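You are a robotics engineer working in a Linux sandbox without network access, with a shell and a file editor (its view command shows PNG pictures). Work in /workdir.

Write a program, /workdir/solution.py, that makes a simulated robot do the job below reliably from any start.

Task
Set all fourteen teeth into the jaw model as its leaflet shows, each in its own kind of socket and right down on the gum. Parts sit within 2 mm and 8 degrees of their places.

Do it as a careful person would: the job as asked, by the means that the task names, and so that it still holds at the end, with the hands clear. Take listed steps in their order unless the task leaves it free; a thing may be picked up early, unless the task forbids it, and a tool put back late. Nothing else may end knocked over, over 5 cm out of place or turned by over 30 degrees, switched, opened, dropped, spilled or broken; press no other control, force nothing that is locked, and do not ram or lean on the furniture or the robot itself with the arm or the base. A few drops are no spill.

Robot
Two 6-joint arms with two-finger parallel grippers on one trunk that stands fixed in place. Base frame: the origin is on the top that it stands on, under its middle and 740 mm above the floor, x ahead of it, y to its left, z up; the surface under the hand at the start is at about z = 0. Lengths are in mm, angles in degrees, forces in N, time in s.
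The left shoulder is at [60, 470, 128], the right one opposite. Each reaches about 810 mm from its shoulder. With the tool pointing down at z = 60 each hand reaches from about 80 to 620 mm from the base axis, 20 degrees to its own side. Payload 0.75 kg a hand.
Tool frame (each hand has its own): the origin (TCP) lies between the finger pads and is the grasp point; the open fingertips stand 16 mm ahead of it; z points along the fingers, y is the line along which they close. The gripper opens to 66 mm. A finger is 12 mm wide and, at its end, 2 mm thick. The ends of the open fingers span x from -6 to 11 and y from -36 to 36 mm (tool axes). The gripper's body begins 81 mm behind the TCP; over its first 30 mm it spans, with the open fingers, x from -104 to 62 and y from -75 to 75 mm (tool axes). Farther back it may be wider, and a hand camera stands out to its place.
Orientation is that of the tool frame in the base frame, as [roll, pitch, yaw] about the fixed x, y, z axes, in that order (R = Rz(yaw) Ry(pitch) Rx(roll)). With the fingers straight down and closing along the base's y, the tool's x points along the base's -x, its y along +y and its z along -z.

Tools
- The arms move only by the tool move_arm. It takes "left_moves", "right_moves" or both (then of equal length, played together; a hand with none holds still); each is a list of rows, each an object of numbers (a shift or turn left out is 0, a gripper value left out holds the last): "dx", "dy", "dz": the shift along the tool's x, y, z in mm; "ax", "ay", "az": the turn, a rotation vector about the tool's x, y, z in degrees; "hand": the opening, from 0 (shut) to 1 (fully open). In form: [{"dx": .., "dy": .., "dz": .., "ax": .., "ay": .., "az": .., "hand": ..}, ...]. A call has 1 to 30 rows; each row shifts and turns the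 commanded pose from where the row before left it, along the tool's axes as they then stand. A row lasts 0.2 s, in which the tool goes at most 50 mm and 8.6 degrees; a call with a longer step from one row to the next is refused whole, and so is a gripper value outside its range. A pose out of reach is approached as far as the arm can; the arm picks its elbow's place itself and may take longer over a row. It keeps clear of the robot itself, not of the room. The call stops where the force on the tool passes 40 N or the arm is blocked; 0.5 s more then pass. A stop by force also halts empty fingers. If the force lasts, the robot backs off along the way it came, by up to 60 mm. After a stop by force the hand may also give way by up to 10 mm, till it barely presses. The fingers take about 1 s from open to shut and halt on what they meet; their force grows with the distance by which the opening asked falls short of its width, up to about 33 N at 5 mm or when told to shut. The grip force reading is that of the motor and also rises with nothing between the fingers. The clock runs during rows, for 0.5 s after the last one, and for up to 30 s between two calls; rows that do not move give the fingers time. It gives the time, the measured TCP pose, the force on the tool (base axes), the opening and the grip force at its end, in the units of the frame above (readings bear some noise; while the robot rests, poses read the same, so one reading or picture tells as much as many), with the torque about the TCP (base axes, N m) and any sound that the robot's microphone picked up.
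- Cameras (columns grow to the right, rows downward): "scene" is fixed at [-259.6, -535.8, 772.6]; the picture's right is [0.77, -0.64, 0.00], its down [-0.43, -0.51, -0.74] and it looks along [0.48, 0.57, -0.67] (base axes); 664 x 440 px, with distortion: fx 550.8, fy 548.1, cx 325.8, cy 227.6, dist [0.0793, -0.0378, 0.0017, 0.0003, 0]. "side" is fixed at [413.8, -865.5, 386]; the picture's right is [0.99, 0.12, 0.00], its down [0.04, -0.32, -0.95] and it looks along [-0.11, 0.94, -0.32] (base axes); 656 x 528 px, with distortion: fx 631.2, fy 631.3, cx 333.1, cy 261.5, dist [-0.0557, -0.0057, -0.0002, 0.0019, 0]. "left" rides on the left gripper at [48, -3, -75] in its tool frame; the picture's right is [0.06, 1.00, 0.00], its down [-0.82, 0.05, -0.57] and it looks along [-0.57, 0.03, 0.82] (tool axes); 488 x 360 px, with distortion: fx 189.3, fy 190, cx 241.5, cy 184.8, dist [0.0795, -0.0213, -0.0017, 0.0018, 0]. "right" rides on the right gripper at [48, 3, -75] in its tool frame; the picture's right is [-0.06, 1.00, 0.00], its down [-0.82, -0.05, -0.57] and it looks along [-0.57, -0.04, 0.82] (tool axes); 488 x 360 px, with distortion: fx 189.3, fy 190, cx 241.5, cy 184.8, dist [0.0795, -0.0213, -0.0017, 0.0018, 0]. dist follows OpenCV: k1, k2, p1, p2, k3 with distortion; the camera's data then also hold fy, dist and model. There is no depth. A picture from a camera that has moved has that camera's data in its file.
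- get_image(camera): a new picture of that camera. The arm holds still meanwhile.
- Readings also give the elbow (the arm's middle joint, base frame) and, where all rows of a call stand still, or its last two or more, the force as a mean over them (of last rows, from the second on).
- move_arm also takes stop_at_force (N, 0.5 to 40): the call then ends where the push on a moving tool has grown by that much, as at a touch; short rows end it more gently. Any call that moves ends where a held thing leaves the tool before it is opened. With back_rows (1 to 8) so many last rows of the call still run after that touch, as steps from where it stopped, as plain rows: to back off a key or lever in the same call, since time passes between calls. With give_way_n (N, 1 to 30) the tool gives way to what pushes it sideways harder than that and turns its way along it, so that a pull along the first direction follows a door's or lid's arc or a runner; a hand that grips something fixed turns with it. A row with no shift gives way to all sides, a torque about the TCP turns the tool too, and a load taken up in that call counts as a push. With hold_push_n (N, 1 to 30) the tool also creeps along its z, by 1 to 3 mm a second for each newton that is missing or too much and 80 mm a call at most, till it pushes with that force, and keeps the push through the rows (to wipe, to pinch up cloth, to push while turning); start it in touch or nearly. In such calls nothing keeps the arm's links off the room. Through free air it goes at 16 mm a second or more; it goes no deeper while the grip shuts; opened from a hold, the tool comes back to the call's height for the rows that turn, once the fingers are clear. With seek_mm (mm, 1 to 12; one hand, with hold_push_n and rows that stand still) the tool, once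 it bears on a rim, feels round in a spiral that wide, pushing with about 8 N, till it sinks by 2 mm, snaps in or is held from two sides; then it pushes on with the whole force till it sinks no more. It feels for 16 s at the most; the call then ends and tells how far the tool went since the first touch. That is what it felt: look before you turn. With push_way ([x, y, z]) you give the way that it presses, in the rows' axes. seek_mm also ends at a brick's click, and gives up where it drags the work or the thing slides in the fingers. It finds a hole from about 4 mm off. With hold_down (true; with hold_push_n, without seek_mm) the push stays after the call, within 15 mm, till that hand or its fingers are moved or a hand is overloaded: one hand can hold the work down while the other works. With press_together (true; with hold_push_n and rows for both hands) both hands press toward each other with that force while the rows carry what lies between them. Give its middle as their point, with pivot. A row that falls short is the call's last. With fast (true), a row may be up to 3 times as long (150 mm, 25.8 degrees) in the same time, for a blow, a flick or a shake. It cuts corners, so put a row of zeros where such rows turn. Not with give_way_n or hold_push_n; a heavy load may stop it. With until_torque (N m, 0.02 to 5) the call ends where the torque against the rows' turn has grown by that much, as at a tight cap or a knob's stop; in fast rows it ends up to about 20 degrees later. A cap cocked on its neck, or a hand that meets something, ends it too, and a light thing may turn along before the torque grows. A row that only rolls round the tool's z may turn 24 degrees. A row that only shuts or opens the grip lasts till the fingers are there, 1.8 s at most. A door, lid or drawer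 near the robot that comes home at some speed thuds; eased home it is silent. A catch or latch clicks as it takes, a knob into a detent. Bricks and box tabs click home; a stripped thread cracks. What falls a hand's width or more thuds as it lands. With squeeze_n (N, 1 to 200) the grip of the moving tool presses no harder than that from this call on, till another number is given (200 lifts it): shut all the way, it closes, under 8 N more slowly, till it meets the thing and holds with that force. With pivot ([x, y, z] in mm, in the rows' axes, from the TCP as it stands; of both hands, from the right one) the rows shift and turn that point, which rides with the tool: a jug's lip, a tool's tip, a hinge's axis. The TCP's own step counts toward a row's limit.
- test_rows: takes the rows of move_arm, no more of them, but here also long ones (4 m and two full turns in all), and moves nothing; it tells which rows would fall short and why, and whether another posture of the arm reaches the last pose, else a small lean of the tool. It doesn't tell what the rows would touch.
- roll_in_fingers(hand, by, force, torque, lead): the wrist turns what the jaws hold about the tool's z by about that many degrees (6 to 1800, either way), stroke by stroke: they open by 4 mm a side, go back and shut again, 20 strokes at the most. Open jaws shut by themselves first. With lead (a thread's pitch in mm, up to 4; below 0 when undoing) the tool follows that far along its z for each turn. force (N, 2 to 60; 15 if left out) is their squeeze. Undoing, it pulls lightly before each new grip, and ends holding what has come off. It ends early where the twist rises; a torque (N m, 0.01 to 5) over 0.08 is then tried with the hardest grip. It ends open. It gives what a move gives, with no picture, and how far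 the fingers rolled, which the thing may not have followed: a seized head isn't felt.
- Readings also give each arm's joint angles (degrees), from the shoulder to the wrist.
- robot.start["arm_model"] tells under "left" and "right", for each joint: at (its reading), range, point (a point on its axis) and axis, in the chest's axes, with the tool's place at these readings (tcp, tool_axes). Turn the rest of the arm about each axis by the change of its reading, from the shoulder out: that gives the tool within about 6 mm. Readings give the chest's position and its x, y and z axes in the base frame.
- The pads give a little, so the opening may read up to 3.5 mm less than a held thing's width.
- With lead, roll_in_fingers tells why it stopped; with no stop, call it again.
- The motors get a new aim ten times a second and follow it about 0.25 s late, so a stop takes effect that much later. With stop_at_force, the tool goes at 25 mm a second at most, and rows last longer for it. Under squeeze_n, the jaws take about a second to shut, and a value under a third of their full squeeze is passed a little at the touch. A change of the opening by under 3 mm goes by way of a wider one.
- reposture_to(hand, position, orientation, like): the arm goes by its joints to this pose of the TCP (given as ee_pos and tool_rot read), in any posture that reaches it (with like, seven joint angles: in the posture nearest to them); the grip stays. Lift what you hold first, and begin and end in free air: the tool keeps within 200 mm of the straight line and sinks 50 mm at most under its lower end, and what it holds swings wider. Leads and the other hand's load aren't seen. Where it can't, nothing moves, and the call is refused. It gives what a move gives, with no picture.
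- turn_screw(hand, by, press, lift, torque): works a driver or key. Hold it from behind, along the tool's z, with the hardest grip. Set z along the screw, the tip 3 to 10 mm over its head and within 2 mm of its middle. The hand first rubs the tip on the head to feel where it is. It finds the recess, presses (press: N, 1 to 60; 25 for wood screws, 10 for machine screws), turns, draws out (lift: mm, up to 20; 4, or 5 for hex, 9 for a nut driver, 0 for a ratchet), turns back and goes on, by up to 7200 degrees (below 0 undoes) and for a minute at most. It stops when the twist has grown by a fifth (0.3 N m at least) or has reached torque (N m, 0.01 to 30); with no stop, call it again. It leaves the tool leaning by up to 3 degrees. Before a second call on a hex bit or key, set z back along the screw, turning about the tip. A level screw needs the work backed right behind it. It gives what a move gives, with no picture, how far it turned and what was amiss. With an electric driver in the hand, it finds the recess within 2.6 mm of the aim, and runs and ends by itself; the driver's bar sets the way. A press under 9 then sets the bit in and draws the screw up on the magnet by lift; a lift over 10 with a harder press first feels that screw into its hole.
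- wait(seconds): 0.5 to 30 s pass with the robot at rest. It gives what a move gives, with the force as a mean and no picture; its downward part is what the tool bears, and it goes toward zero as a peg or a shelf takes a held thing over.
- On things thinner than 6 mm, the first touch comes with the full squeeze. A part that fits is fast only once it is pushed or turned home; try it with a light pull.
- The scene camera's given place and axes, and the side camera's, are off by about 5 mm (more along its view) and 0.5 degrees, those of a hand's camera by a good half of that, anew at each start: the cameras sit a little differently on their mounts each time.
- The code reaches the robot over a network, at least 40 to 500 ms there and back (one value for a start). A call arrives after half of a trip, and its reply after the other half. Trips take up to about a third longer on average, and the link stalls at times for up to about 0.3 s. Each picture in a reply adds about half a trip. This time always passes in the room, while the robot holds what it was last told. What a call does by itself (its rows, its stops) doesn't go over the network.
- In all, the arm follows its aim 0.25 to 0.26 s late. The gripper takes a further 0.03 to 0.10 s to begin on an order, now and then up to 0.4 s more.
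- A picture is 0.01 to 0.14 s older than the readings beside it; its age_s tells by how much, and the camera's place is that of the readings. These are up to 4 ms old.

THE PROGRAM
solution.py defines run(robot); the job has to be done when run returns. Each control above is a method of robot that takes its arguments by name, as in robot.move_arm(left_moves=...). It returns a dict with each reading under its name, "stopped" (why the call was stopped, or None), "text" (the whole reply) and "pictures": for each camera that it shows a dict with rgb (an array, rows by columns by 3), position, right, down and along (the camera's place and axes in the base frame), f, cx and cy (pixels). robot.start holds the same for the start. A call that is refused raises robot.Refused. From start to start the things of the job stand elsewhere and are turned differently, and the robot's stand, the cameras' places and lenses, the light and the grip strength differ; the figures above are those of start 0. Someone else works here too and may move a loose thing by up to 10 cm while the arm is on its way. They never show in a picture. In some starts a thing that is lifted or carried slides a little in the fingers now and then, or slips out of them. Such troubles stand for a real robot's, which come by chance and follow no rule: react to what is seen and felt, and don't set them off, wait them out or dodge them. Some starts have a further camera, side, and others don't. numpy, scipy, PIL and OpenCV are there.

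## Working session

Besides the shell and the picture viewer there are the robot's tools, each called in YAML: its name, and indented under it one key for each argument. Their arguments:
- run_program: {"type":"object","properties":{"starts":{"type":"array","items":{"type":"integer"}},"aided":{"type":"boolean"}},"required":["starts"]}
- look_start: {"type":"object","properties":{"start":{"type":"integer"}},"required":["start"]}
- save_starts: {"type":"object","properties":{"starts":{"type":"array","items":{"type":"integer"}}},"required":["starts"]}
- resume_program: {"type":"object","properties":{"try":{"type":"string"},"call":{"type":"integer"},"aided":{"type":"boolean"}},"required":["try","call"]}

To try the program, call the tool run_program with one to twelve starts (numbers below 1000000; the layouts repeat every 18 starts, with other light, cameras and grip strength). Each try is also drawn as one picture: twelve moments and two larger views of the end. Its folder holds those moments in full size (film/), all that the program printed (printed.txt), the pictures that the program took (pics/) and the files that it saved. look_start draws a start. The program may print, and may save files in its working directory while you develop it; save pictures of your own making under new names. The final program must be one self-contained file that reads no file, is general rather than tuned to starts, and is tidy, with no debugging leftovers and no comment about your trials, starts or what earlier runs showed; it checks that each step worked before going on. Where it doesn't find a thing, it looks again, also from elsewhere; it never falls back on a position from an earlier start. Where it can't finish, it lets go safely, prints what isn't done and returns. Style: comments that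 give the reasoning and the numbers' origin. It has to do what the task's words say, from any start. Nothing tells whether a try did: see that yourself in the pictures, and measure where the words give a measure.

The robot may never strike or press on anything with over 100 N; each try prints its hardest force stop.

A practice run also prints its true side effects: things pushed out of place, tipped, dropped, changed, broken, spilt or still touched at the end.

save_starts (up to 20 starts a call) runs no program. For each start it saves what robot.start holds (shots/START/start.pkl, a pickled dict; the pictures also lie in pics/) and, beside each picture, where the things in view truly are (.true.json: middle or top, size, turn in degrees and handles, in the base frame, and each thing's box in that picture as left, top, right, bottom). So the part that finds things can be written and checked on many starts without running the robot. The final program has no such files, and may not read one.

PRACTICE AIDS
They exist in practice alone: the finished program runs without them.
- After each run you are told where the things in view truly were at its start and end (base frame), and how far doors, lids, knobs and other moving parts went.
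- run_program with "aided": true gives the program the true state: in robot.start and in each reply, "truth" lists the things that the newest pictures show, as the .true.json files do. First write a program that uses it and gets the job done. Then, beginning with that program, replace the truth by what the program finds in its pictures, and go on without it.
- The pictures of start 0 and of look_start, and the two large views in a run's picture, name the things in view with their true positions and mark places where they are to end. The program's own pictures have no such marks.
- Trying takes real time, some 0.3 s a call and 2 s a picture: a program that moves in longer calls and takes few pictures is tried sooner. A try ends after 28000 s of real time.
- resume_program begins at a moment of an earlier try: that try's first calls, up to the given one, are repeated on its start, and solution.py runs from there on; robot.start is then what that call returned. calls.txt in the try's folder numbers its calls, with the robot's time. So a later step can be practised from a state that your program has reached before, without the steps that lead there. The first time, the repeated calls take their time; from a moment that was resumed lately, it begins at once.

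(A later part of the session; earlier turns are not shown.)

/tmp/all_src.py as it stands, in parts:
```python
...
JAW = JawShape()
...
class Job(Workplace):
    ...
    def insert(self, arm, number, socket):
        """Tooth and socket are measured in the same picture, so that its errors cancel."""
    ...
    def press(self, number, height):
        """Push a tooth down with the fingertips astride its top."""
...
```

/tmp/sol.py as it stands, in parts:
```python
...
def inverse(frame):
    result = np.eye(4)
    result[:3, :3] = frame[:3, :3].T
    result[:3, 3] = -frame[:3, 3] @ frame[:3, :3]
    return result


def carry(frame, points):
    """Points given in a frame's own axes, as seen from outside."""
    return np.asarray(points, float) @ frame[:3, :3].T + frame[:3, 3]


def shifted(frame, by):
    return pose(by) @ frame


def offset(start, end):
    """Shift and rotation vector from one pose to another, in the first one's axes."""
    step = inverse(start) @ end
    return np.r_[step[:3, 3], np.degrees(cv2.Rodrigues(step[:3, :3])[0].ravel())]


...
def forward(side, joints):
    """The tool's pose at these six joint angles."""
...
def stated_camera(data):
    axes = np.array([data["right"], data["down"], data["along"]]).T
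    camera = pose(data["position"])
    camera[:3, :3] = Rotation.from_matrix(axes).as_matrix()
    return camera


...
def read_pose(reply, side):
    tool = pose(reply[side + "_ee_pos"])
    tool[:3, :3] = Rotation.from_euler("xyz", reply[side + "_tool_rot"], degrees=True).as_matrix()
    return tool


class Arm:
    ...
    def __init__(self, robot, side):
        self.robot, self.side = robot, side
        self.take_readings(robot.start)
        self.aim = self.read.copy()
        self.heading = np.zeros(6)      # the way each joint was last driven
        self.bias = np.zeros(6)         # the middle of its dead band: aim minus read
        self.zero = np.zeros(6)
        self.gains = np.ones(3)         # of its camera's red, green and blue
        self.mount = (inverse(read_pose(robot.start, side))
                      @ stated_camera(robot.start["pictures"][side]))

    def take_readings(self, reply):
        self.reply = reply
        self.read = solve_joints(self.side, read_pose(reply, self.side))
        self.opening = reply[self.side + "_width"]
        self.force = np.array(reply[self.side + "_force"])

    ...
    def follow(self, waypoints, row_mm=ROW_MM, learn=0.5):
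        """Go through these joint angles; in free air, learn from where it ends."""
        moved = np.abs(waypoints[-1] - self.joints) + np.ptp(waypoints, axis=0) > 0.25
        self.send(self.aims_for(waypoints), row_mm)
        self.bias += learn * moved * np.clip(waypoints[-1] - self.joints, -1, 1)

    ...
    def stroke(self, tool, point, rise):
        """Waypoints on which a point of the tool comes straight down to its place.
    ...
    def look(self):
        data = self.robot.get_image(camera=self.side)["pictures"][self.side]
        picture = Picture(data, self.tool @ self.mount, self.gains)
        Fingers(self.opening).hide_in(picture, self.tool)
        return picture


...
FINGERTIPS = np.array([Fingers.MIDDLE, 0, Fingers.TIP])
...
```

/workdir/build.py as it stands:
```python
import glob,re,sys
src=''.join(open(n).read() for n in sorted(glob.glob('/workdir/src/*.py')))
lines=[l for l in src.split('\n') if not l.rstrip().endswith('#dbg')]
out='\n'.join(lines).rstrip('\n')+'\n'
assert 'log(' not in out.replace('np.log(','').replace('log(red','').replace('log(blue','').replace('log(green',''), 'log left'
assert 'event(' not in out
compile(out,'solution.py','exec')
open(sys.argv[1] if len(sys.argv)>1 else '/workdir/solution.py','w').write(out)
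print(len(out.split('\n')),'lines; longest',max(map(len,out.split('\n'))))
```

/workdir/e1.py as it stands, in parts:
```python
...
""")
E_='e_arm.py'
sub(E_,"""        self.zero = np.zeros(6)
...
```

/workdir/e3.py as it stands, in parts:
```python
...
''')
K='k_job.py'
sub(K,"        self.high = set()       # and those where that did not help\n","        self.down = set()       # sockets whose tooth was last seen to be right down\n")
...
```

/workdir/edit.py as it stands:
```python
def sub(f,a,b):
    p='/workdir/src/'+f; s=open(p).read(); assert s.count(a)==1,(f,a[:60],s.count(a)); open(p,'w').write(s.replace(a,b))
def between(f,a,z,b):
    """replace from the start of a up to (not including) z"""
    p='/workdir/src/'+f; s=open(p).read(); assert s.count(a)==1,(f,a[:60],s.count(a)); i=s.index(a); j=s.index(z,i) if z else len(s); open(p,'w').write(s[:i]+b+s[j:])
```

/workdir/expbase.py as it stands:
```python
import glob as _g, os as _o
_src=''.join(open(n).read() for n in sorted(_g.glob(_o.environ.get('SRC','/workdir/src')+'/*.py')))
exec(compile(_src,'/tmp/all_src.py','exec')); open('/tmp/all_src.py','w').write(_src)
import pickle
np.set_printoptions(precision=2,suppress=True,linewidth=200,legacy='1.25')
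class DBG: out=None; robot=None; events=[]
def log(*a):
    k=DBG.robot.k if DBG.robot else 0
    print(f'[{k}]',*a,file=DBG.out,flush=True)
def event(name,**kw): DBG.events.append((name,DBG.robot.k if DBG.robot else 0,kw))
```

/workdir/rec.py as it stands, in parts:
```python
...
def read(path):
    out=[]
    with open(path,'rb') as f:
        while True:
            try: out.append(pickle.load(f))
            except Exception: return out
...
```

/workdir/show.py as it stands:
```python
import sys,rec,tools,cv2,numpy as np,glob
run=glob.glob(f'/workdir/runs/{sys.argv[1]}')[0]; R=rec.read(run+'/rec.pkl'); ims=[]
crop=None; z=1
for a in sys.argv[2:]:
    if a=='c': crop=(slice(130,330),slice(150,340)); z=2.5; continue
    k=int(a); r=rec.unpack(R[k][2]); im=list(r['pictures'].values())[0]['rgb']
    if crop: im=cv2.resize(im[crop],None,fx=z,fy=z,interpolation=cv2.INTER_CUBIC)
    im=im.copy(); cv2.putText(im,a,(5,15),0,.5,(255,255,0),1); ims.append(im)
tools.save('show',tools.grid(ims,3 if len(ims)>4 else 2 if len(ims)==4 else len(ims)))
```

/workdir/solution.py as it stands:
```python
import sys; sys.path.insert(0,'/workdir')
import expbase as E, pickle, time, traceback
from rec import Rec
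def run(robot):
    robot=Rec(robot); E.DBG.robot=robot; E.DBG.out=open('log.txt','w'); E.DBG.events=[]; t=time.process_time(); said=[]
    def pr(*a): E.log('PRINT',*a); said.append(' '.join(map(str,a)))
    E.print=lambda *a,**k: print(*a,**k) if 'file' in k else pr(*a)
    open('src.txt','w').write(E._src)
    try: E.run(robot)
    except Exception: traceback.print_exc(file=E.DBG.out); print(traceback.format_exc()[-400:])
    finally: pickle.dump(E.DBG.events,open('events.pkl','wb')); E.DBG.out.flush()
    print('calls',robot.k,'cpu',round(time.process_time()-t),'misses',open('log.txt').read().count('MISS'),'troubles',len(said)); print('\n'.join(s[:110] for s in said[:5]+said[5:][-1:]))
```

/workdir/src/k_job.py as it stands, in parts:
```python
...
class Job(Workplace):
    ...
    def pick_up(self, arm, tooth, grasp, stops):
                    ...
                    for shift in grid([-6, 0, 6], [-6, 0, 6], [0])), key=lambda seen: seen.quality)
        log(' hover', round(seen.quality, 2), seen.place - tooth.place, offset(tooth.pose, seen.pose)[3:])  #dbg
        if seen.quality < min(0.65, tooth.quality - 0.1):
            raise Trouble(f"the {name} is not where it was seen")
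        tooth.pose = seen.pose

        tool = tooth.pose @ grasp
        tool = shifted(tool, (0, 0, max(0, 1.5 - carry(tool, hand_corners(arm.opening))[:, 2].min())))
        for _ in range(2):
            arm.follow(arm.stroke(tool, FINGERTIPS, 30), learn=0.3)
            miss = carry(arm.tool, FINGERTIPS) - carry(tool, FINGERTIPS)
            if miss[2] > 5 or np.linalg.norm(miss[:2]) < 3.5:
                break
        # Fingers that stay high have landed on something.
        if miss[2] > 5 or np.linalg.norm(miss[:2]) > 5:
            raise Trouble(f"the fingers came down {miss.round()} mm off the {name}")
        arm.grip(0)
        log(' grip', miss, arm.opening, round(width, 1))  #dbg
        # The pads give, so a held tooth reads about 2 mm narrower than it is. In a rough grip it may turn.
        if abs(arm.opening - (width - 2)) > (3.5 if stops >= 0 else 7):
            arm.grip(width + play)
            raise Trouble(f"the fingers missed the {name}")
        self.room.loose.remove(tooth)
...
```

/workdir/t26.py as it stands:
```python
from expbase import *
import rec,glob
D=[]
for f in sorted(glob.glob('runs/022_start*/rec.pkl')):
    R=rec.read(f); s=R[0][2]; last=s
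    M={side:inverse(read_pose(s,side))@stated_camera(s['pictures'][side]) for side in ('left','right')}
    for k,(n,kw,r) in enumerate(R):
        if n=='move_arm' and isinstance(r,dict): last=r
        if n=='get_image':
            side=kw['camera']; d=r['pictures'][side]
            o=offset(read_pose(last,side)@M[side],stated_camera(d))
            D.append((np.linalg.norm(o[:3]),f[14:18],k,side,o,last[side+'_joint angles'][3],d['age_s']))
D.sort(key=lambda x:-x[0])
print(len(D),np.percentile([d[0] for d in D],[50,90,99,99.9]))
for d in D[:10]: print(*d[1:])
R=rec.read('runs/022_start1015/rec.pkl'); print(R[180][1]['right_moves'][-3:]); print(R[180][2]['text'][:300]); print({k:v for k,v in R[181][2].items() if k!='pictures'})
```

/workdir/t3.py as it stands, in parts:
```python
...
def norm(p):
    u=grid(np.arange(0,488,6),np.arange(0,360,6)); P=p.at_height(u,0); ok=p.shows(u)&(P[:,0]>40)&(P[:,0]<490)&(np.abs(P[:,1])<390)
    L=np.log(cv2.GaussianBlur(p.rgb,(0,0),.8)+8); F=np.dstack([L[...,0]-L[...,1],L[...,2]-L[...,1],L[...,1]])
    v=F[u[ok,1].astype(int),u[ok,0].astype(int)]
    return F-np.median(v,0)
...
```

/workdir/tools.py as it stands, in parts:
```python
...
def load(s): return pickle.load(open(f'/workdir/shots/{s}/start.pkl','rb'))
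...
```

```bash
cd /workdir; python - <<'EOF'
import re,glob,numpy as np
np.set_printoptions(precision=1,suppress=True,linewidth=200)
A=[]
for f in sorted(glob.glob('runs/02[12]_start*/log.txt')):
    for l in open(f):
        m=re.match(r'\[(\d+)\]  jaw ([\d.]+) (\d+) \[([^\]]*)\]',l)
        if m: A.append((f[5:18],int(m[1]),float(m[2]),int(m[3]),np.array(m[4].split(),float)))
Z=np.array([abs(a[4][2]) for a in A]); print(len(Z),np.percentile(Z,[50,90,99]))
for a in sorted(A,key=lambda a:-abs(a[4][2]))[:8]: print(*a)
EOF
grep "^\[[0-9]*\] right\|^\[[0-9]*\] left" runs/022_start1015/log.txt | cut -c1-120; python show.py 022_start1015 179 181 183 186; python - <<'EOF'
import sys; sys.path.insert(0,'/workdir')
import rec
R=rec.read('/workdir/runs/022_start1015/rec.pkl')
for k in (178,180,182,184,185,187): r=R[k][2]; print(k,len(R[k][1].get('right_moves',[])),r['time_s'],r['right_ee_pos'],r['right_joint angles'],r['right_force'],[x for x in r if x not in R[178][2]])
EOF
```

```text
945 [0.4 1.2 2.2]
022_start1015 181 0.97 118 [  1.5   8.2 -12.    2.7   0.3   0.3]
022_start1010 477 0.95 87 [-2.8 -0.8 -3.1 -0.   0.3  0.3]
022_start1008 316 0.94 118 [ 0.   0.2  2.6 -0.9  1.  -0.1]
021_start100/ 497 0.9 115 [ 0.  -0.4  2.5  0.9 -0.4  0.1]
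022_start1010 483 0.97 96 [-1.2 -1.1 -2.5 -0.1  0.3 -0.1]
021_start212/ 322 0.94 126 [ 2.3 -0.4  2.4 -0.1 -0.3  0.1]
022_start1019 115 0.9 143 [-1.  -0.7  2.4 -0.6 -0.3 -0.3]
021_start100/ 487 0.89 138 [-1.2 -0.4  2.3  0.8 -0.6 -0. ]
[10] right (0.96, 335, array([ -7.27,  -4.84, -12.4 ,   2.35,  -4.52,   0.52]))
[12] right (0.97, 390, array([ 1.81, -0.85, -1.35, -0.41, -0.46,  0.19]))
[14] right (0.96, 359, array([-1.13, -2.01, -0.24, -0.23,  0.43,  0.11]))
[17] left (0.95, 341, array([-11.21,  22.09,  -0.31,   3.84,   4.55,   1.42]))
[19] left (0.95, 372, array([-0.42,  1.54,  0.17, -0.26, -0.27, -0.1 ]))
[21] left (0.95, 370, array([ 0.38, -0.48, -0.47, -0.08,  0.23,  0.06]))
[23] left (0.94, 323, array([-0.21,  0.09,  0.42,  0.26,  0.07,  0.02]))
[25] left (0.95, 328, array([ 0.31,  0.11, -0.17,  0.22, -0.  ,  0.06]))
[27] left (0.91, 310, array([-1.14,  0.34,  1.  , -0.48,  0.38,  0.24]))
[30] right (0.94, 297, array([ 0.58,  1.08, -0.47, -0.  , -0.46, -0.13]))
[32] right (0.93, 378, array([ 0.39,  1.55,  0.01,  0.43, -0.03, -0.13]))
[34] right (0.96, 319, array([-1.03,  0.28,  0.56,  0.06,  0.03, -0.02]))
178 9 331.4 [263.5, -248.8, 124.7] [50.3, -6.3, 0.0, 117.6, -4.6, 70.4, -13.6] [0.4, 0.3, -4.9] []
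180 13 335.3 [298.6, 40.2, 113.2] [66.5, 55.9, 0.0, 21.5, -4.7, 105.9, -92.9] [-4.7, -11.3, -2.7] []
182 8 338.0 [295.6, 33.0, 72.1] [66.8, 51.6, 0.0, 37.9, -5.2, 95.4, -92.7] [-5.9, -13.5, 7.5] []
184 5 340.1 [296.0, 34.9, 108.7] [66.8, 58.3, 0.0, 17.8, -5.6, 109.8, -93.6] [4.0, 8.8, 0.4] []
185 7 342.3 [369.8, -12.0, 135.8] [52.5, 42.5, 0.0, 43.0, 9.4, 92.6, -66.7] [9.8, 12.9, 1.0] []
187 17 347.9 [190.0, 11.5, 114.0] [76.7, 32.0, 0.0, 65.3, -4.5, 85.2, 75.2] [3.5, 14.6, 0.8] []
```

View /workdir/v/show.png

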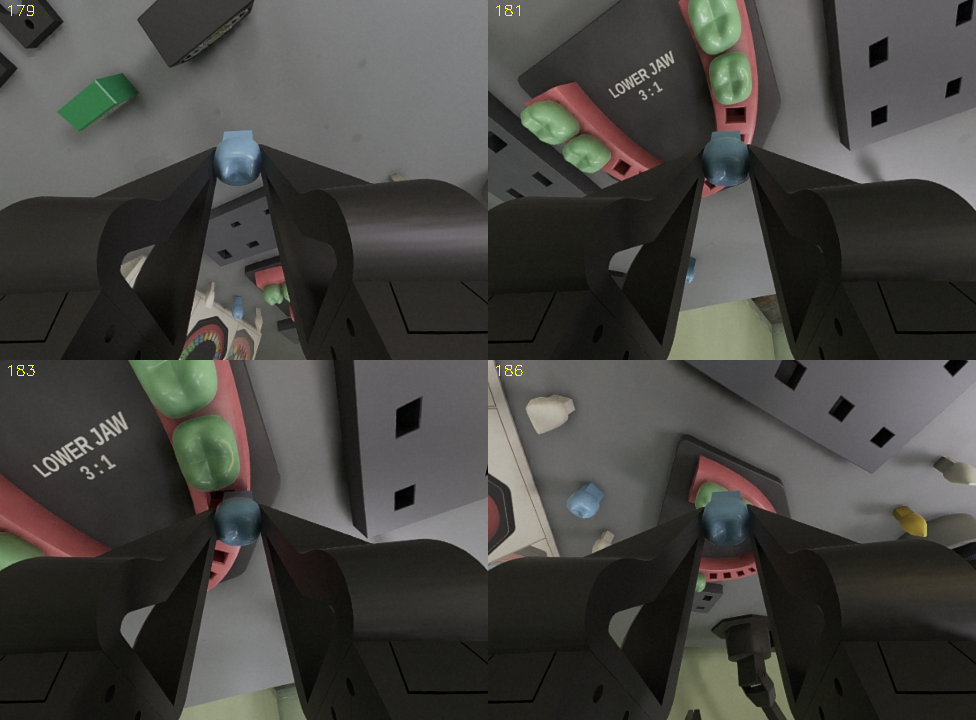

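```bash
cd /workdir; cat >> t26.py <<'EOF'
print('rot',np.percentile([np.linalg.norm(d[4][3:]) for d in D],[50,90,99,99.8]))
for d in sorted(D,key=lambda d:-np.linalg.norm(d[4][3:]))[:6]: print(*d[1:])
for d in D:
    if d[1]=='1015' and 178<d[2]<190: print(*d[1:])
EOF
python t26.py | tail -13 | cut -c1-200
```

```text
{'stopped': None, 'text': 'taken', 'taken': ''}
rot [0.11 0.22 0.37 0.62]
1015 181 right [-0.83  3.25 -5.24 -0.09 -0.94 -0.54] 21.5 0.093
1015 186 right [ 0.71 -2.78  2.04  0.14  0.56  0.56] 43.0 0.092
1019 77 left [-1.7  -2.62 -1.48  0.06 -0.24  0.65] 101.5 0.019
1012 196 left [-2.21 -1.75 -1.    0.19 -0.18  0.57] 126.6 0.024
1012 34 right [-1.06 -1.35 -0.3   0.51  0.24 -0.25] 65.4 0.019
1018 392 left [ 0.07  2.56  1.73  0.39 -0.13  0.38] 113.1 0.028
1015 181 right [-0.83  3.25 -5.24 -0.09 -0.94 -0.54] 21.5 0.093
1015 186 right [ 0.71 -2.78  2.04  0.14  0.56  0.56] 43.0 0.092
1015 179 right [-0.25  0.75 -0.23 -0.09  0.02  0.04] 117.6 0.102
1015 183 right [-0.45  0.28 -0.4  -0.07  0.04  0.01] 37.9 0.115
1015 188 right [-0.31  0.4   0.15 -0.06 -0.07 -0.09] 65.3 0.084
```

```bash
cd /workdir; cat > e4.py <<'EOF'
from edit import *
A='e_arm.py'
sub(A,"""        self.mount = (inverse(read_pose(robot.start, side))
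                      @ stated_camera(robot.start["pictures"][side]))
""","""        self.stated_mount = inverse(self.tool) @ stated_camera(robot.start["pictures"][side])
        self.mount = self.stated_mount      # until it is measured
""")
sub(A,"""        data = self.robot.get_image(camera=self.side)["pictures"][self.side]
""","""        \"\"\"A picture with the fingers masked out.

        The arm can still be settling when a call ends. The picture would then be
        older than its pose, and its own reading differs from the last one.\"\"\"
        for _ in range(3):
            data = self.robot.get_image(camera=self.side)["pictures"][self.side]
            drift = offset(forward(self.side, self.read) @ self.stated_mount, stated_camera(data))
            if np.linalg.norm(drift[3:]) < 0.6:
                break
            log(' settling', drift)  #dbg
            self.take_readings(self.robot.wait(seconds=0.5))
""")
K='k_job.py'
between(K,"        for _ in range(2):\n            arm.follow(arm.stroke(tool, FINGERTIPS, 30), learn=0.3)","        if miss[2] > 5 or np.linalg.norm(miss[:2]) > 5:",'''        lower = 0
        for _ in range(2):
            arm.follow(arm.stroke(shifted(tool, (0, 0, -lower)), FINGERTIPS, 30), learn=0.3)
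            miss = carry(arm.tool, FINGERTIPS) - carry(tool, FINGERTIPS)
            log(' stroke', miss, arm.force)  #dbg
            # Friction can leave the fingers up to 9 mm high; beyond that they have landed on something.
            if miss[2] > 9 or (miss[2] < 4 and np.linalg.norm(miss[:2]) < 3.5):
                break
            lower = 0.6 * max(0, miss[2])
''')
EOF
PYTHONPATH=/workdir python e4.py; python build.py /tmp/sol.py; python - <<'EOF'
import json
t=json.load(open('/workdir/shots/0/pics/000_scene.true.json')); print(t.keys()); print([ {k:v for k,v in x.items()} for x in t['things'][:2]]); print({k:str(v)[:400] for k,v in t.items() if k!='things'})
EOF
ls v | head -50; ls start0/pics
```

```text
2038 lines; longest 120
dict_keys(['time_s', 'things'])
[{'name': 'jaw model base', 'centre': [352.0, -56.0, 19.0], 'size': [208.0, 180.0, 37.0], 'yaw': -2.0, 'tilt': 0, 'foot_top_z': [0.0, 37.0], 'box': [341, 224, 447, 299]}, {'name': 'incisor tooth', 'centre': [275.0, -385.0, 23.0], 'size': [16.0, 17.0, 45.0], 'yaw': -174.0, 'tilt': 0, 'foot_top_z': [0.0, 45.0], 'box': [525, 384, 541, 406]}]
{'time_s': '0.0'}
a.png
b.png
c.png
hand.png
leaf.png
ls.png
s100.png
sc0.png
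sc1.png
sc2.png
sheet.png
show.png
side.png
000_left.json
000_left.png
000_right.json
000_right.png
000_scene.json
000_scene.png
000_side.json
000_side.png
```

View /workdir/v/leaf.png

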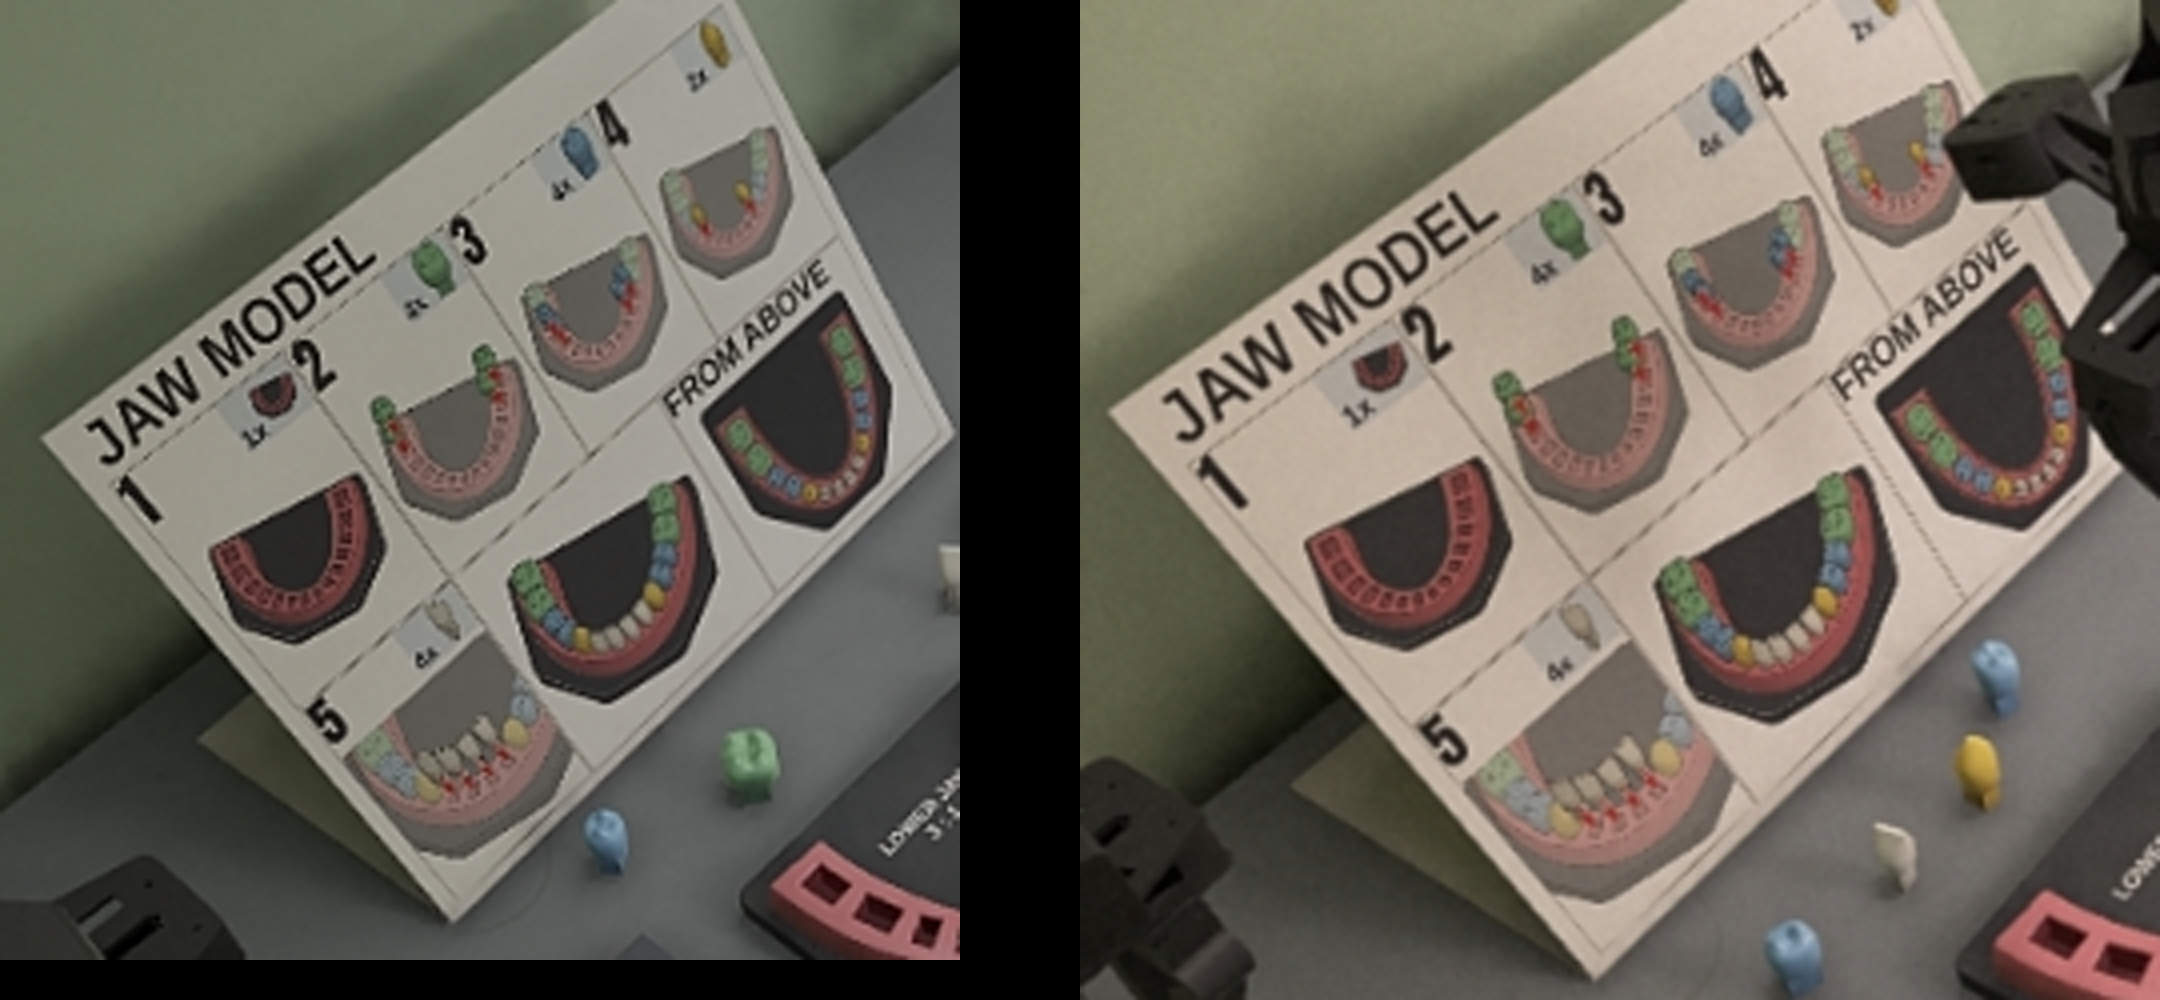

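```bash
cd /workdir; cat > press_solution.py <<'EOF'
# practice only: presses on seated teeth, to try out that step
import sys; sys.path.insert(0,'/workdir')
import expbase as E, drop_solution as D
def run(robot):
    fill=E.Job.fill; done=set()
    def f(self,kind):
        fill(self,kind)
        if kind not in done:
            done.add(kind)
            for n in [n for n in sorted(self.room.filled) if E.JAW.sockets[n][0] is kind][-2:]:
                try: self.press(n,1.6)
                except E.Trouble as t: E.log('PRINT press',t)
    E.Job.fill=f
    try: D.run(robot)
    finally: E.Job.fill=fill
EOF
cp press_solution.py solution.py; cp -r src src_023
```

```text
(no output)
```

run_program:
  starts: [100,1020,1024,1025]
  aided: true

```text
start 100: the program ran to its end; ended at 1446 s after 799 calls; force stops 0; side effects: none; picture: runs/023_start100/film.png
truly, at the start (base frame, mm): jaw model base middle [305.0, 16.0, 19.0], turned -96.0 degrees; incisor tooth middle [460.0, -40.0, 7.0], turned 99.0 degrees; incisor tooth middle [166.0, -247.0, 23.0], turned -73.0 degrees; canine tooth middle [268.0, -285.0, 25.0], turned -8.0 degrees; premolar tooth middle [282.0, 339.0, 21.0], turned -34.0 degrees; premolar tooth middle [442.0, 345.0, 21.0], turned 71.0 degrees; molar tooth middle [452.0, 218.0, 21.0], turned 113.0 degrees; molar tooth middle [336.0, 341.0, 21.0], turned 44.0 degrees; incisor tooth middle [164.0, 107.0, 23.0], turned -124.0 degrees; incisor tooth middle [447.0, 268.0, 23.0], turned 74.0 degrees; canine tooth middle [123.0, -22.0, 25.0], turned 47.0 degrees; premolar tooth middle [102.0, -200.0, 21.0], turned 44.0 degrees; premolar tooth middle [467.0, 148.0, 21.0], turned 41.0 degrees; molar tooth middle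 [451.0, -94.0, 13.0], turned -159.0 degrees; molar tooth middle [463.0, 40.0, 21.0], turned 12.0 degrees; tooth rack middle [361.0, -179.0, 11.0], turned -83.0 degrees
truly, at the end (base frame, mm): jaw model base middle [305.0, 16.0, 19.0], turned -96.0 degrees; incisor tooth middle [243.0, 31.0, 42.0], turned -106.0 degrees; incisor tooth middle [242.0, 14.0, 42.0], turned 95.0 degrees; canine tooth middle [256.0, -19.0, 44.0], turned 130.0 degrees; premolar tooth middle [272.0, -34.0, 40.0], turned 142.0 degrees; premolar tooth middle [283.0, 73.0, 40.0], turned 28.0 degrees; molar tooth middle [361.0, 87.0, 40.0], turned -3.0 degrees; molar tooth middle [329.0, 86.0, 40.0], turned -172.0 degrees; incisor tooth middle [246.0, -3.0, 42.0], turned 113.0 degrees; incisor tooth middle [251.0, 47.0, 42.0], turned 55.0 degrees; canine tooth middle [265.0, 61.0, 44.0], turned -141.0 degrees; premolar tooth middle [290.0, -46.0, 40.0], turned -27.0 degrees; premolar tooth middle [303.0, 80.0, 40.0], turned -163.0 degrees; molar tooth middle [346.0, -63.0, 40.0], turned 172.0 degrees; molar tooth middle [315.0, -56.0, 40.0], turned -18.0 degrees; cooling fan middle [245.0, -405.0, 30.0], turned 0.0 degrees
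calls 799 cpu 89 misses 0 troubles 10
Trying again: the premolar has slipped out of the fingers.
Trying again: the premolar has slipped out of the fingers.
Trying again: the premolar at [339. 138.   9.] is unclear.
Trying again: the premolar at [341. 138.   7.] is unclear.
Trying again: the premolar at [340. 138.   8.] is unclear.
14 of 14 teeth are set.

start 1020: the program ran to its end; ended at 1656 s after 914 calls; force stops 0; side effects: none; picture: runs/023_start1020/film.png
truly, at the start (base frame, mm): jaw model base middle [266.0, 31.0, 19.0], turned -89.0 degrees; incisor tooth middle [441.0, -253.0, 23.0], turned -57.0 degrees; incisor tooth middle [230.0, -112.0, 8.0], turned 31.0 degrees; canine tooth middle [444.0, 188.0, 25.0], turned -63.0 degrees; premolar tooth middle [416.0, 367.0, 21.0], turned -138.0 degrees; premolar tooth middle [94.0, 18.0, 21.0], turned -64.0 degrees; molar tooth middle [281.0, 368.0, 21.0], turned 85.0 degrees; molar tooth middle [455.0, 267.0, 21.0], turned 79.0 degrees; incisor tooth middle [279.0, 176.0, 23.0], turned -101.0 degrees; incisor tooth middle [93.0, 279.0, 23.0], turned 134.0 degrees; canine tooth middle [139.0, -109.0, 25.0], turned -98.0 degrees; premolar tooth middle [200.0, -280.0, 21.0], turned -14.0 degrees; premolar tooth middle [225.0, 182.0, 21.0], turned -179.0 degrees; molar tooth middle [449.0, 19.0, 21.0], turned 124.0 degrees; molar tooth middle [29.0, 137.0, 21.0], turned -79.0 degrees; lens holder middle [428.0, -480.0, 5.0], turned -89.0 degrees
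truly, at the end (base frame, mm): jaw model base middle [325.0, 45.0, 19.0], turned -90.0 degrees; incisor tooth middle [262.0, 36.0, 42.0], turned 100.0 degrees; incisor tooth middle [268.0, 19.0, 42.0], turned 119.0 degrees; canine tooth middle [280.0, 86.0, 44.0], turned 45.0 degrees; premolar tooth middle [297.0, -9.0, 40.0], turned 148.0 degrees; premolar tooth middle [316.0, 108.0, 40.0], turned -159.0 degrees; molar tooth middle [373.0, 121.0, 40.0], turned -177.0 degrees; molar tooth middle [342.0, 117.0, 40.0], turned -167.0 degrees; incisor tooth middle [262.0, 54.0, 42.0], turned 79.0 degrees; incisor tooth middle [268.0, 70.0, 42.0], turned 60.0 degrees; canine tooth middle [280.0, 4.0, 44.0], turned -44.0 degrees; premolar tooth middle [317.0, -19.0, 40.0], turned 158.0 degrees; premolar tooth middle [297.0, 99.0, 40.0], turned 33.0 degrees; molar tooth middle [374.0, -31.0, 40.0], turned 177.0 degrees; molar tooth middle [342.0, -27.0, 40.0], turned -12.0 degrees; cooling fan middle [245.0, -355.0, 30.0], turned 0.0 degrees
calls 914 cpu 118 misses 0 troubles 11
Trying again: the premolar has slipped out of the fingers.
Trying again: the premolar has slipped out of the fingers.
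Trying again: the premolar has slipped out of the fingers.
Trying again: the premolar has slipped out of the fingers.
Trying again: the premolar at [ 218. -305.    9.] is unclear.
14 of 14 teeth are set.

start 1024: the program ran to its end; ended at 2011 s after 991 calls; force stops 0; side effects: none; picture: runs/023_start1024/film.png
truly, at the start (base frame, mm): jaw model base middle [291.0, -4.0, 19.0], turned 172.0 degrees; incisor tooth middle [87.0, -164.0, 23.0], turned 65.0 degrees; incisor tooth middle [179.0, -147.0, 23.0], turned 86.0 degrees; canine tooth middle [90.0, -120.0, 25.0], turned -100.0 degrees; premolar tooth middle [452.0, 86.0, 21.0], turned 106.0 degrees; premolar tooth middle [333.0, 363.0, 21.0], turned -174.0 degrees; molar tooth middle [260.0, 145.0, 21.0], turned 55.0 degrees; molar tooth middle [450.0, 31.0, 21.0], turned 26.0 degrees; incisor tooth middle [185.0, -228.0, 23.0], turned 15.0 degrees; incisor tooth middle [356.0, 338.0, 7.0], turned -65.0 degrees; canine tooth middle [452.0, -310.0, 25.0], turned 5.0 degrees; premolar tooth middle [474.0, -242.0, 21.0], turned 65.0 degrees; premolar tooth middle [100.0, 42.0, 21.0], turned -14.0 degrees; molar tooth middle [274.0, -286.0, 21.0], turned 144.0 degrees; molar tooth middle [448.0, 133.0, 21.0], turned 101.0 degrees; tooth rack middle [302.0, 234.0, 11.0], turned -90.0 degrees
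truly, at the end (base frame, mm): jaw model base middle [291.0, -4.0, 19.0], turned 172.0 degrees; incisor tooth middle [292.0, 60.0, 42.0], turned -178.0 degrees; incisor tooth middle [309.0, 58.0, 42.0], turned -18.0 degrees; canine tooth middle [338.0, 35.0, 44.0], turned -54.0 degrees; premolar tooth middle [349.0, 16.0, 40.0], turned 114.0 degrees; premolar tooth middle [356.0, -4.0, 40.0], turned -76.0 degrees; molar tooth middle [218.0, -11.0, 40.0], turned -111.0 degrees; molar tooth middle [359.0, -62.0, 40.0], turned 85.0 degrees; incisor tooth middle [274.0, 56.0, 42.0], turned 22.0 degrees; incisor tooth middle [325.0, 49.0, 42.0], turned 142.0 degrees; canine tooth middle [257.0, 46.0, 44.0], turned -143.0 degrees; premolar tooth middle [242.0, 32.0, 40.0], turned -130.0 degrees; premolar tooth middle [230.0, 13.0, 40.0], turned 60.0 degrees; molar tooth middle [359.0, -30.0, 40.0], turned 95.0 degrees; molar tooth middle [210.0, -41.0, 40.0], turned 79.0 degrees; cooling fan middle [245.0, -405.0, 30.0], turned 0.0 degrees
calls 991 cpu 89 misses 0 troubles 11
Trying again: the molar has slipped out of the fingers.
Trying again: the molar has slipped out of the fingers.
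Trying again: the molar has slipped out of the fingers.
Trying again: the molar has slipped out of the fingers.
Trying again: the molar at [192.  33.  40.] is gone.
14 of 14 teeth are set.

start 1025: the program ran to its end; ended at 1974 s after 962 calls; force stops 0; side effects: none; picture: runs/023_start1025/film.png
truly, at the start (base frame, mm): jaw model base middle [261.0, -7.0, 19.0], turned -91.0 degrees; incisor tooth middle [388.0, -6.0, 23.0], turned 86.0 degrees; incisor tooth middle [335.0, -283.0, 23.0], turned 35.0 degrees; canine tooth middle [69.0, -137.0, 25.0], turned -45.0 degrees; premolar tooth middle [79.0, -34.0, 21.0], turned 159.0 degrees; premolar tooth middle [348.0, 294.0, 21.0], turned -16.0 degrees; molar tooth middle [327.0, 132.0, 21.0], turned -87.0 degrees; molar tooth middle [412.0, 52.0, 21.0], turned 157.0 degrees; incisor tooth middle [119.0, -283.0, 23.0], turned 46.0 degrees; incisor tooth middle [306.0, 347.0, 23.0], turned 71.0 degrees; canine tooth middle [122.0, -149.0, 25.0], turned -17.0 degrees; premolar tooth middle [99.0, -220.0, 21.0], turned -54.0 degrees; premolar tooth middle [98.0, 216.0, 21.0], turned 87.0 degrees; molar tooth middle [414.0, -193.0, 21.0], turned 52.0 degrees; molar tooth middle [110.0, 57.0, 21.0], turned -170.0 degrees; lens holder middle [378.0, -530.0, 5.0], turned -89.0 degrees
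truly, at the end (base frame, mm): jaw model base middle [261.0, -7.0, 19.0], turned -91.0 degrees; incisor tooth middle [198.0, 3.0, 42.0], turned 78.0 degrees; incisor tooth middle [203.0, -32.0, 42.0], turned 117.0 degrees; canine tooth middle [215.0, -47.0, 44.0], turned 134.0 degrees; premolar tooth middle [253.0, 56.0, 40.0], turned 21.0 degrees; premolar tooth middle [234.0, 47.0, 40.0], turned 31.0 degrees; molar tooth middle [279.0, 64.0, 40.0], turned -169.0 degrees; molar tooth middle [311.0, 67.0, 40.0], turned -178.0 degrees; incisor tooth middle [197.0, -14.0, 42.0], turned -81.0 degrees; incisor tooth middle [205.0, 19.0, 42.0], turned -121.0 degrees; canine tooth middle [217.0, 34.0, 44.0], turned -137.0 degrees; premolar tooth middle [251.0, -71.0, 40.0], turned -24.0 degrees; premolar tooth middle [231.0, -61.0, 40.0], turned -34.0 degrees; molar tooth middle [307.0, -84.0, 40.0], turned -4.0 degrees; molar tooth middle [276.0, -79.0, 40.0], turned -14.0 degrees; cooling fan middle [195.0, -405.0, 30.0], turned 0.0 degrees
calls 962 cpu 103 misses 0 troubles 10
Trying again: the right arm stopped: stopped in row 6 (right hand): the held thing left the tool; the commande
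Trying again: the incisor has slipped out of the fingers.
Trying again: the fingers came down [ 0.  1. 17.] mm off the incisor.
Trying again: the incisor has slipped out of the fingers.
Trying again: the incisor has slipped out of the fingers.
14 of 14 teeth are set.
```

```bash
cd /workdir && ls && ls runs | tail -8 && python build.py && wc solution.py && grep -n -i -E "seek jaw|not where|do not agree|jaw" runs/023_start1020/log.txt | head -40
```

```text
G.pkl
G2.pkl
__pycache__
an1.py
an2.py
around.sh
build.py
cal.pkl
cal1.py
cal1b.py
cal2.py
cal3.py
calb.pkl
data.py
dev.py
dev_solution.py
drop_solution.py
e1.py
e2.py
e3.py
e4.py
edit.py
expbase.py
fing.pkl
fing.py
g.npy
g2.npy
inhand.pkl
ins.pkl
jawfit.py
jawpics.pkl
kin.py
mkins.py
mkset.py
mkstuck.py
pics
press_solution.py
rec.py
replay.py
routes.pkl
runs
set015.pkl
shots
show.py
solution.py
src
src_014
src_015
src_016
src_017
src_019
src_022
src_023
src_old1
st.py
start0
stuck.pkl
surveys.pkl
t1.py
t10.py
t11.py
t12.py
t13.py
t14.py
t15.py
t16.py
t17.py
t18.py
t19.py
t2.py
t20.py
t21.py
t22.py
t23.py
t24.py
t25.py
t26.py
t3.py
t4.py
t5.py
t6.py
t7.py
t8.py
t9.py
tools.py
toothfit.py
toothfit2.py
tv.pkl
v
022_start1016
022_start1017
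022_start1018
022_start1019
023_start100
023_start1020
023_start1024
023_start1025
2038 lines; longest 120
 2037 12196 99878 solution.py
3:[8]  seek jaw [300.   0.  45.] True (0.98, 320, array([-30.23,  30.12,   1.82,  -0.43,   1.1 , -91.28]))
49:[89]  jaw 0.94 109 [ 0.08  0.02 -0.44  0.28 -0.2   0.1 ] [0.14 0.1  0.44]
51:[91]  jaw 0.91 92 [-0.01 -0.31 -0.06  0.21 -0.14  0.14] [0.14 0.1  0.33]
55:[98]  jaw 0.92 189 [-0.05  0.18 -0.64  0.42 -0.24 -0.14] [0.17 0.08 0.33]
66:[112]  jaw 0.94 115 [ 0.01 -0.09  0.06  0.05  0.14  0.06] [0.15 0.08 0.31]
68:[114]  jaw 0.94 94 [-0.15  0.18 -0.43  0.23 -0.26  0.22] [0.15 0.06 0.21]
72:[121]  jaw 0.91 177 [ 0.14  0.34 -0.4   0.16 -0.1  -0.32] [0.11 0.06 0.24]
83:[134]  jaw 0.94 100 [ 0.66 -0.74  0.45  0.48  0.51 -0.22] [0.07 0.07 0.27]
85:[136]  jaw 0.92 97 [-0.43 -0.12 -0.87 -0.25 -0.52  0.03] [0.09 0.06 0.21]
89:[144]  jaw 0.86 157 [ 0.38 -0.1  -0.27  0.22  0.19 -0.14] [0.07 0.05 0.25]
100:[158]  jaw 0.91 46 [-0.16 -0.12  0.24  0.06 -0.    0.42] [0.41 0.08 0.44]
102:[160]  jaw 0.96 27 [-0.11  0.31 -0.35 -0.14  0.06  0.17] [1.24 0.09 0.3 ]
108:[170]  jaw 0.95 21 [-0.15 -0.23  0.45  0.29 -0.12 -0.1 ] [2.   0.14 0.64]
122:[203]  jaw 0.94 207 [ 1.35 -0.09 -1.4  -0.1  -0.46 -0.1 ] [0.15 0.15 0.13]
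124:[205]  jaw 0.92 271 [ 1.41  0.42 -0.16 -0.28  0.39  0.  ] [0.26 0.54 0.42]
136:[224]  jaw 0.94 179 [-0.12  0.53  0.29 -0.07 -0.1  -0.18] [0.06 0.05 0.31]
138:[226]  jaw 0.9 125 [-0.05 -0.53 -0.1   0.13  0.08 -0.09] [0.06 0.06 0.26]
142:[234]  jaw 0.9 200 [ 0.04  0.71 -0.23  0.09 -0.18  0.05] [0.06 0.05 0.25]
153:[247]  jaw 0.91 101 [ 0.68  0.4   0.12 -0.09 -0.41  0.17] [0.12 0.07 0.34]
155:[249]  jaw 0.9 88 [-0.33  0.09  0.24  0.31  0.21  0.25] [0.13 0.06 0.24]
159:[257]  jaw 0.91 141 [-0.15 -0.12  0.06  0.23 -0.39 -0.21] [0.14 0.05 0.27]
181:[295]  jaw 0.84 144 [ 0.19  0.37  0.79 -0.06 -0.21 -0.02] [0.2  0.6  0.43]
183:[297]  jaw 0.87 146 [-0.31 -0.16  0.69 -0.98  0.06 -0.09] [0.13 0.24 0.2 ]
237:[392]  jaw 0.84 173 [-0.42  0.11  1.52  0.19 -0.08 -0.07] [0.35 0.74 0.54]
239:[394]  jaw 0.85 144 [-0.04 -0.13  0.55 -0.92  0.01  0.16] [0.13 0.24 0.2 ]
276:[455]  jaw 0.91 91 [-0.1  -0.29  0.73 -0.18  0.18 -0.15] [0.25 0.08 0.33]
278:[457]  jaw 0.94 83 [ 0.33  0.34 -0.14  0.39 -0.06  0.41] [0.42 0.06 0.35]
282:[464]  jaw 0.91 119 [-0.36 -0.31  0.54  0.16  0.07 -0.13] [0.42 0.07 0.41]
284:[467]  jaw 0.86 146 [-0.78 -0.53  0.21 -0.8  -0.22  0.12] [0.17 0.24 0.21]
350:[572]  jaw 0.88 135 [ 0.79 -0.07 -0.18 -0.17  0.25 -0.41] [0.12 0.1  0.41]
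352:[574]  jaw 0.86 97 [ 0.04  0.42  0.42 -0.29 -0.21  0.31] [0.1  0.08 0.33]
356:[581]  jaw 0.89 109 [ 0.12  0.08  0.71 -0.78 -0.13 -0.01] [0.11 0.09 0.42]
369:[607]  jaw 0.94 101 [ 0.67  0.73 -0.17  0.2   0.02 -0.04] [0.25 0.09 0.42]
371:[609]  jaw 0.95 73 [-0.13  0.17 -0.13 -0.1  -0.19  0.11] [0.62 0.12 0.36]
375:[618]  jaw 0.93 128 [-0.11 -0.15 -0.27  0.22 -0.05 -0.02] [0.33 0.08 0.38]
386:[633]  jaw 0.93 93 [-0.9   0.02  0.24 -0.11 -0.32 -0.31] [0.22 0.08 0.39]
388:[635]  jaw 0.92 67 [-0.34  0.27  0.57  0.15  0.1   0.07] [0.44 0.08 0.32]
392:[642]  jaw 0.93 114 [ 0.74  0.12  0.27  0.17 -0.13  0.17] [0.34 0.07 0.38]
407:[667]  jaw 0.92 124 [ 0.63 -0.93 -0.66  0.34 -0.12 -0.12] [0.15 0.08 0.51]
409:[669]  jaw 0.88 96 [-0.69  0.05  0.12 -0.13 -0.07 -0.  ] [0.12 0.07 0.39]
```

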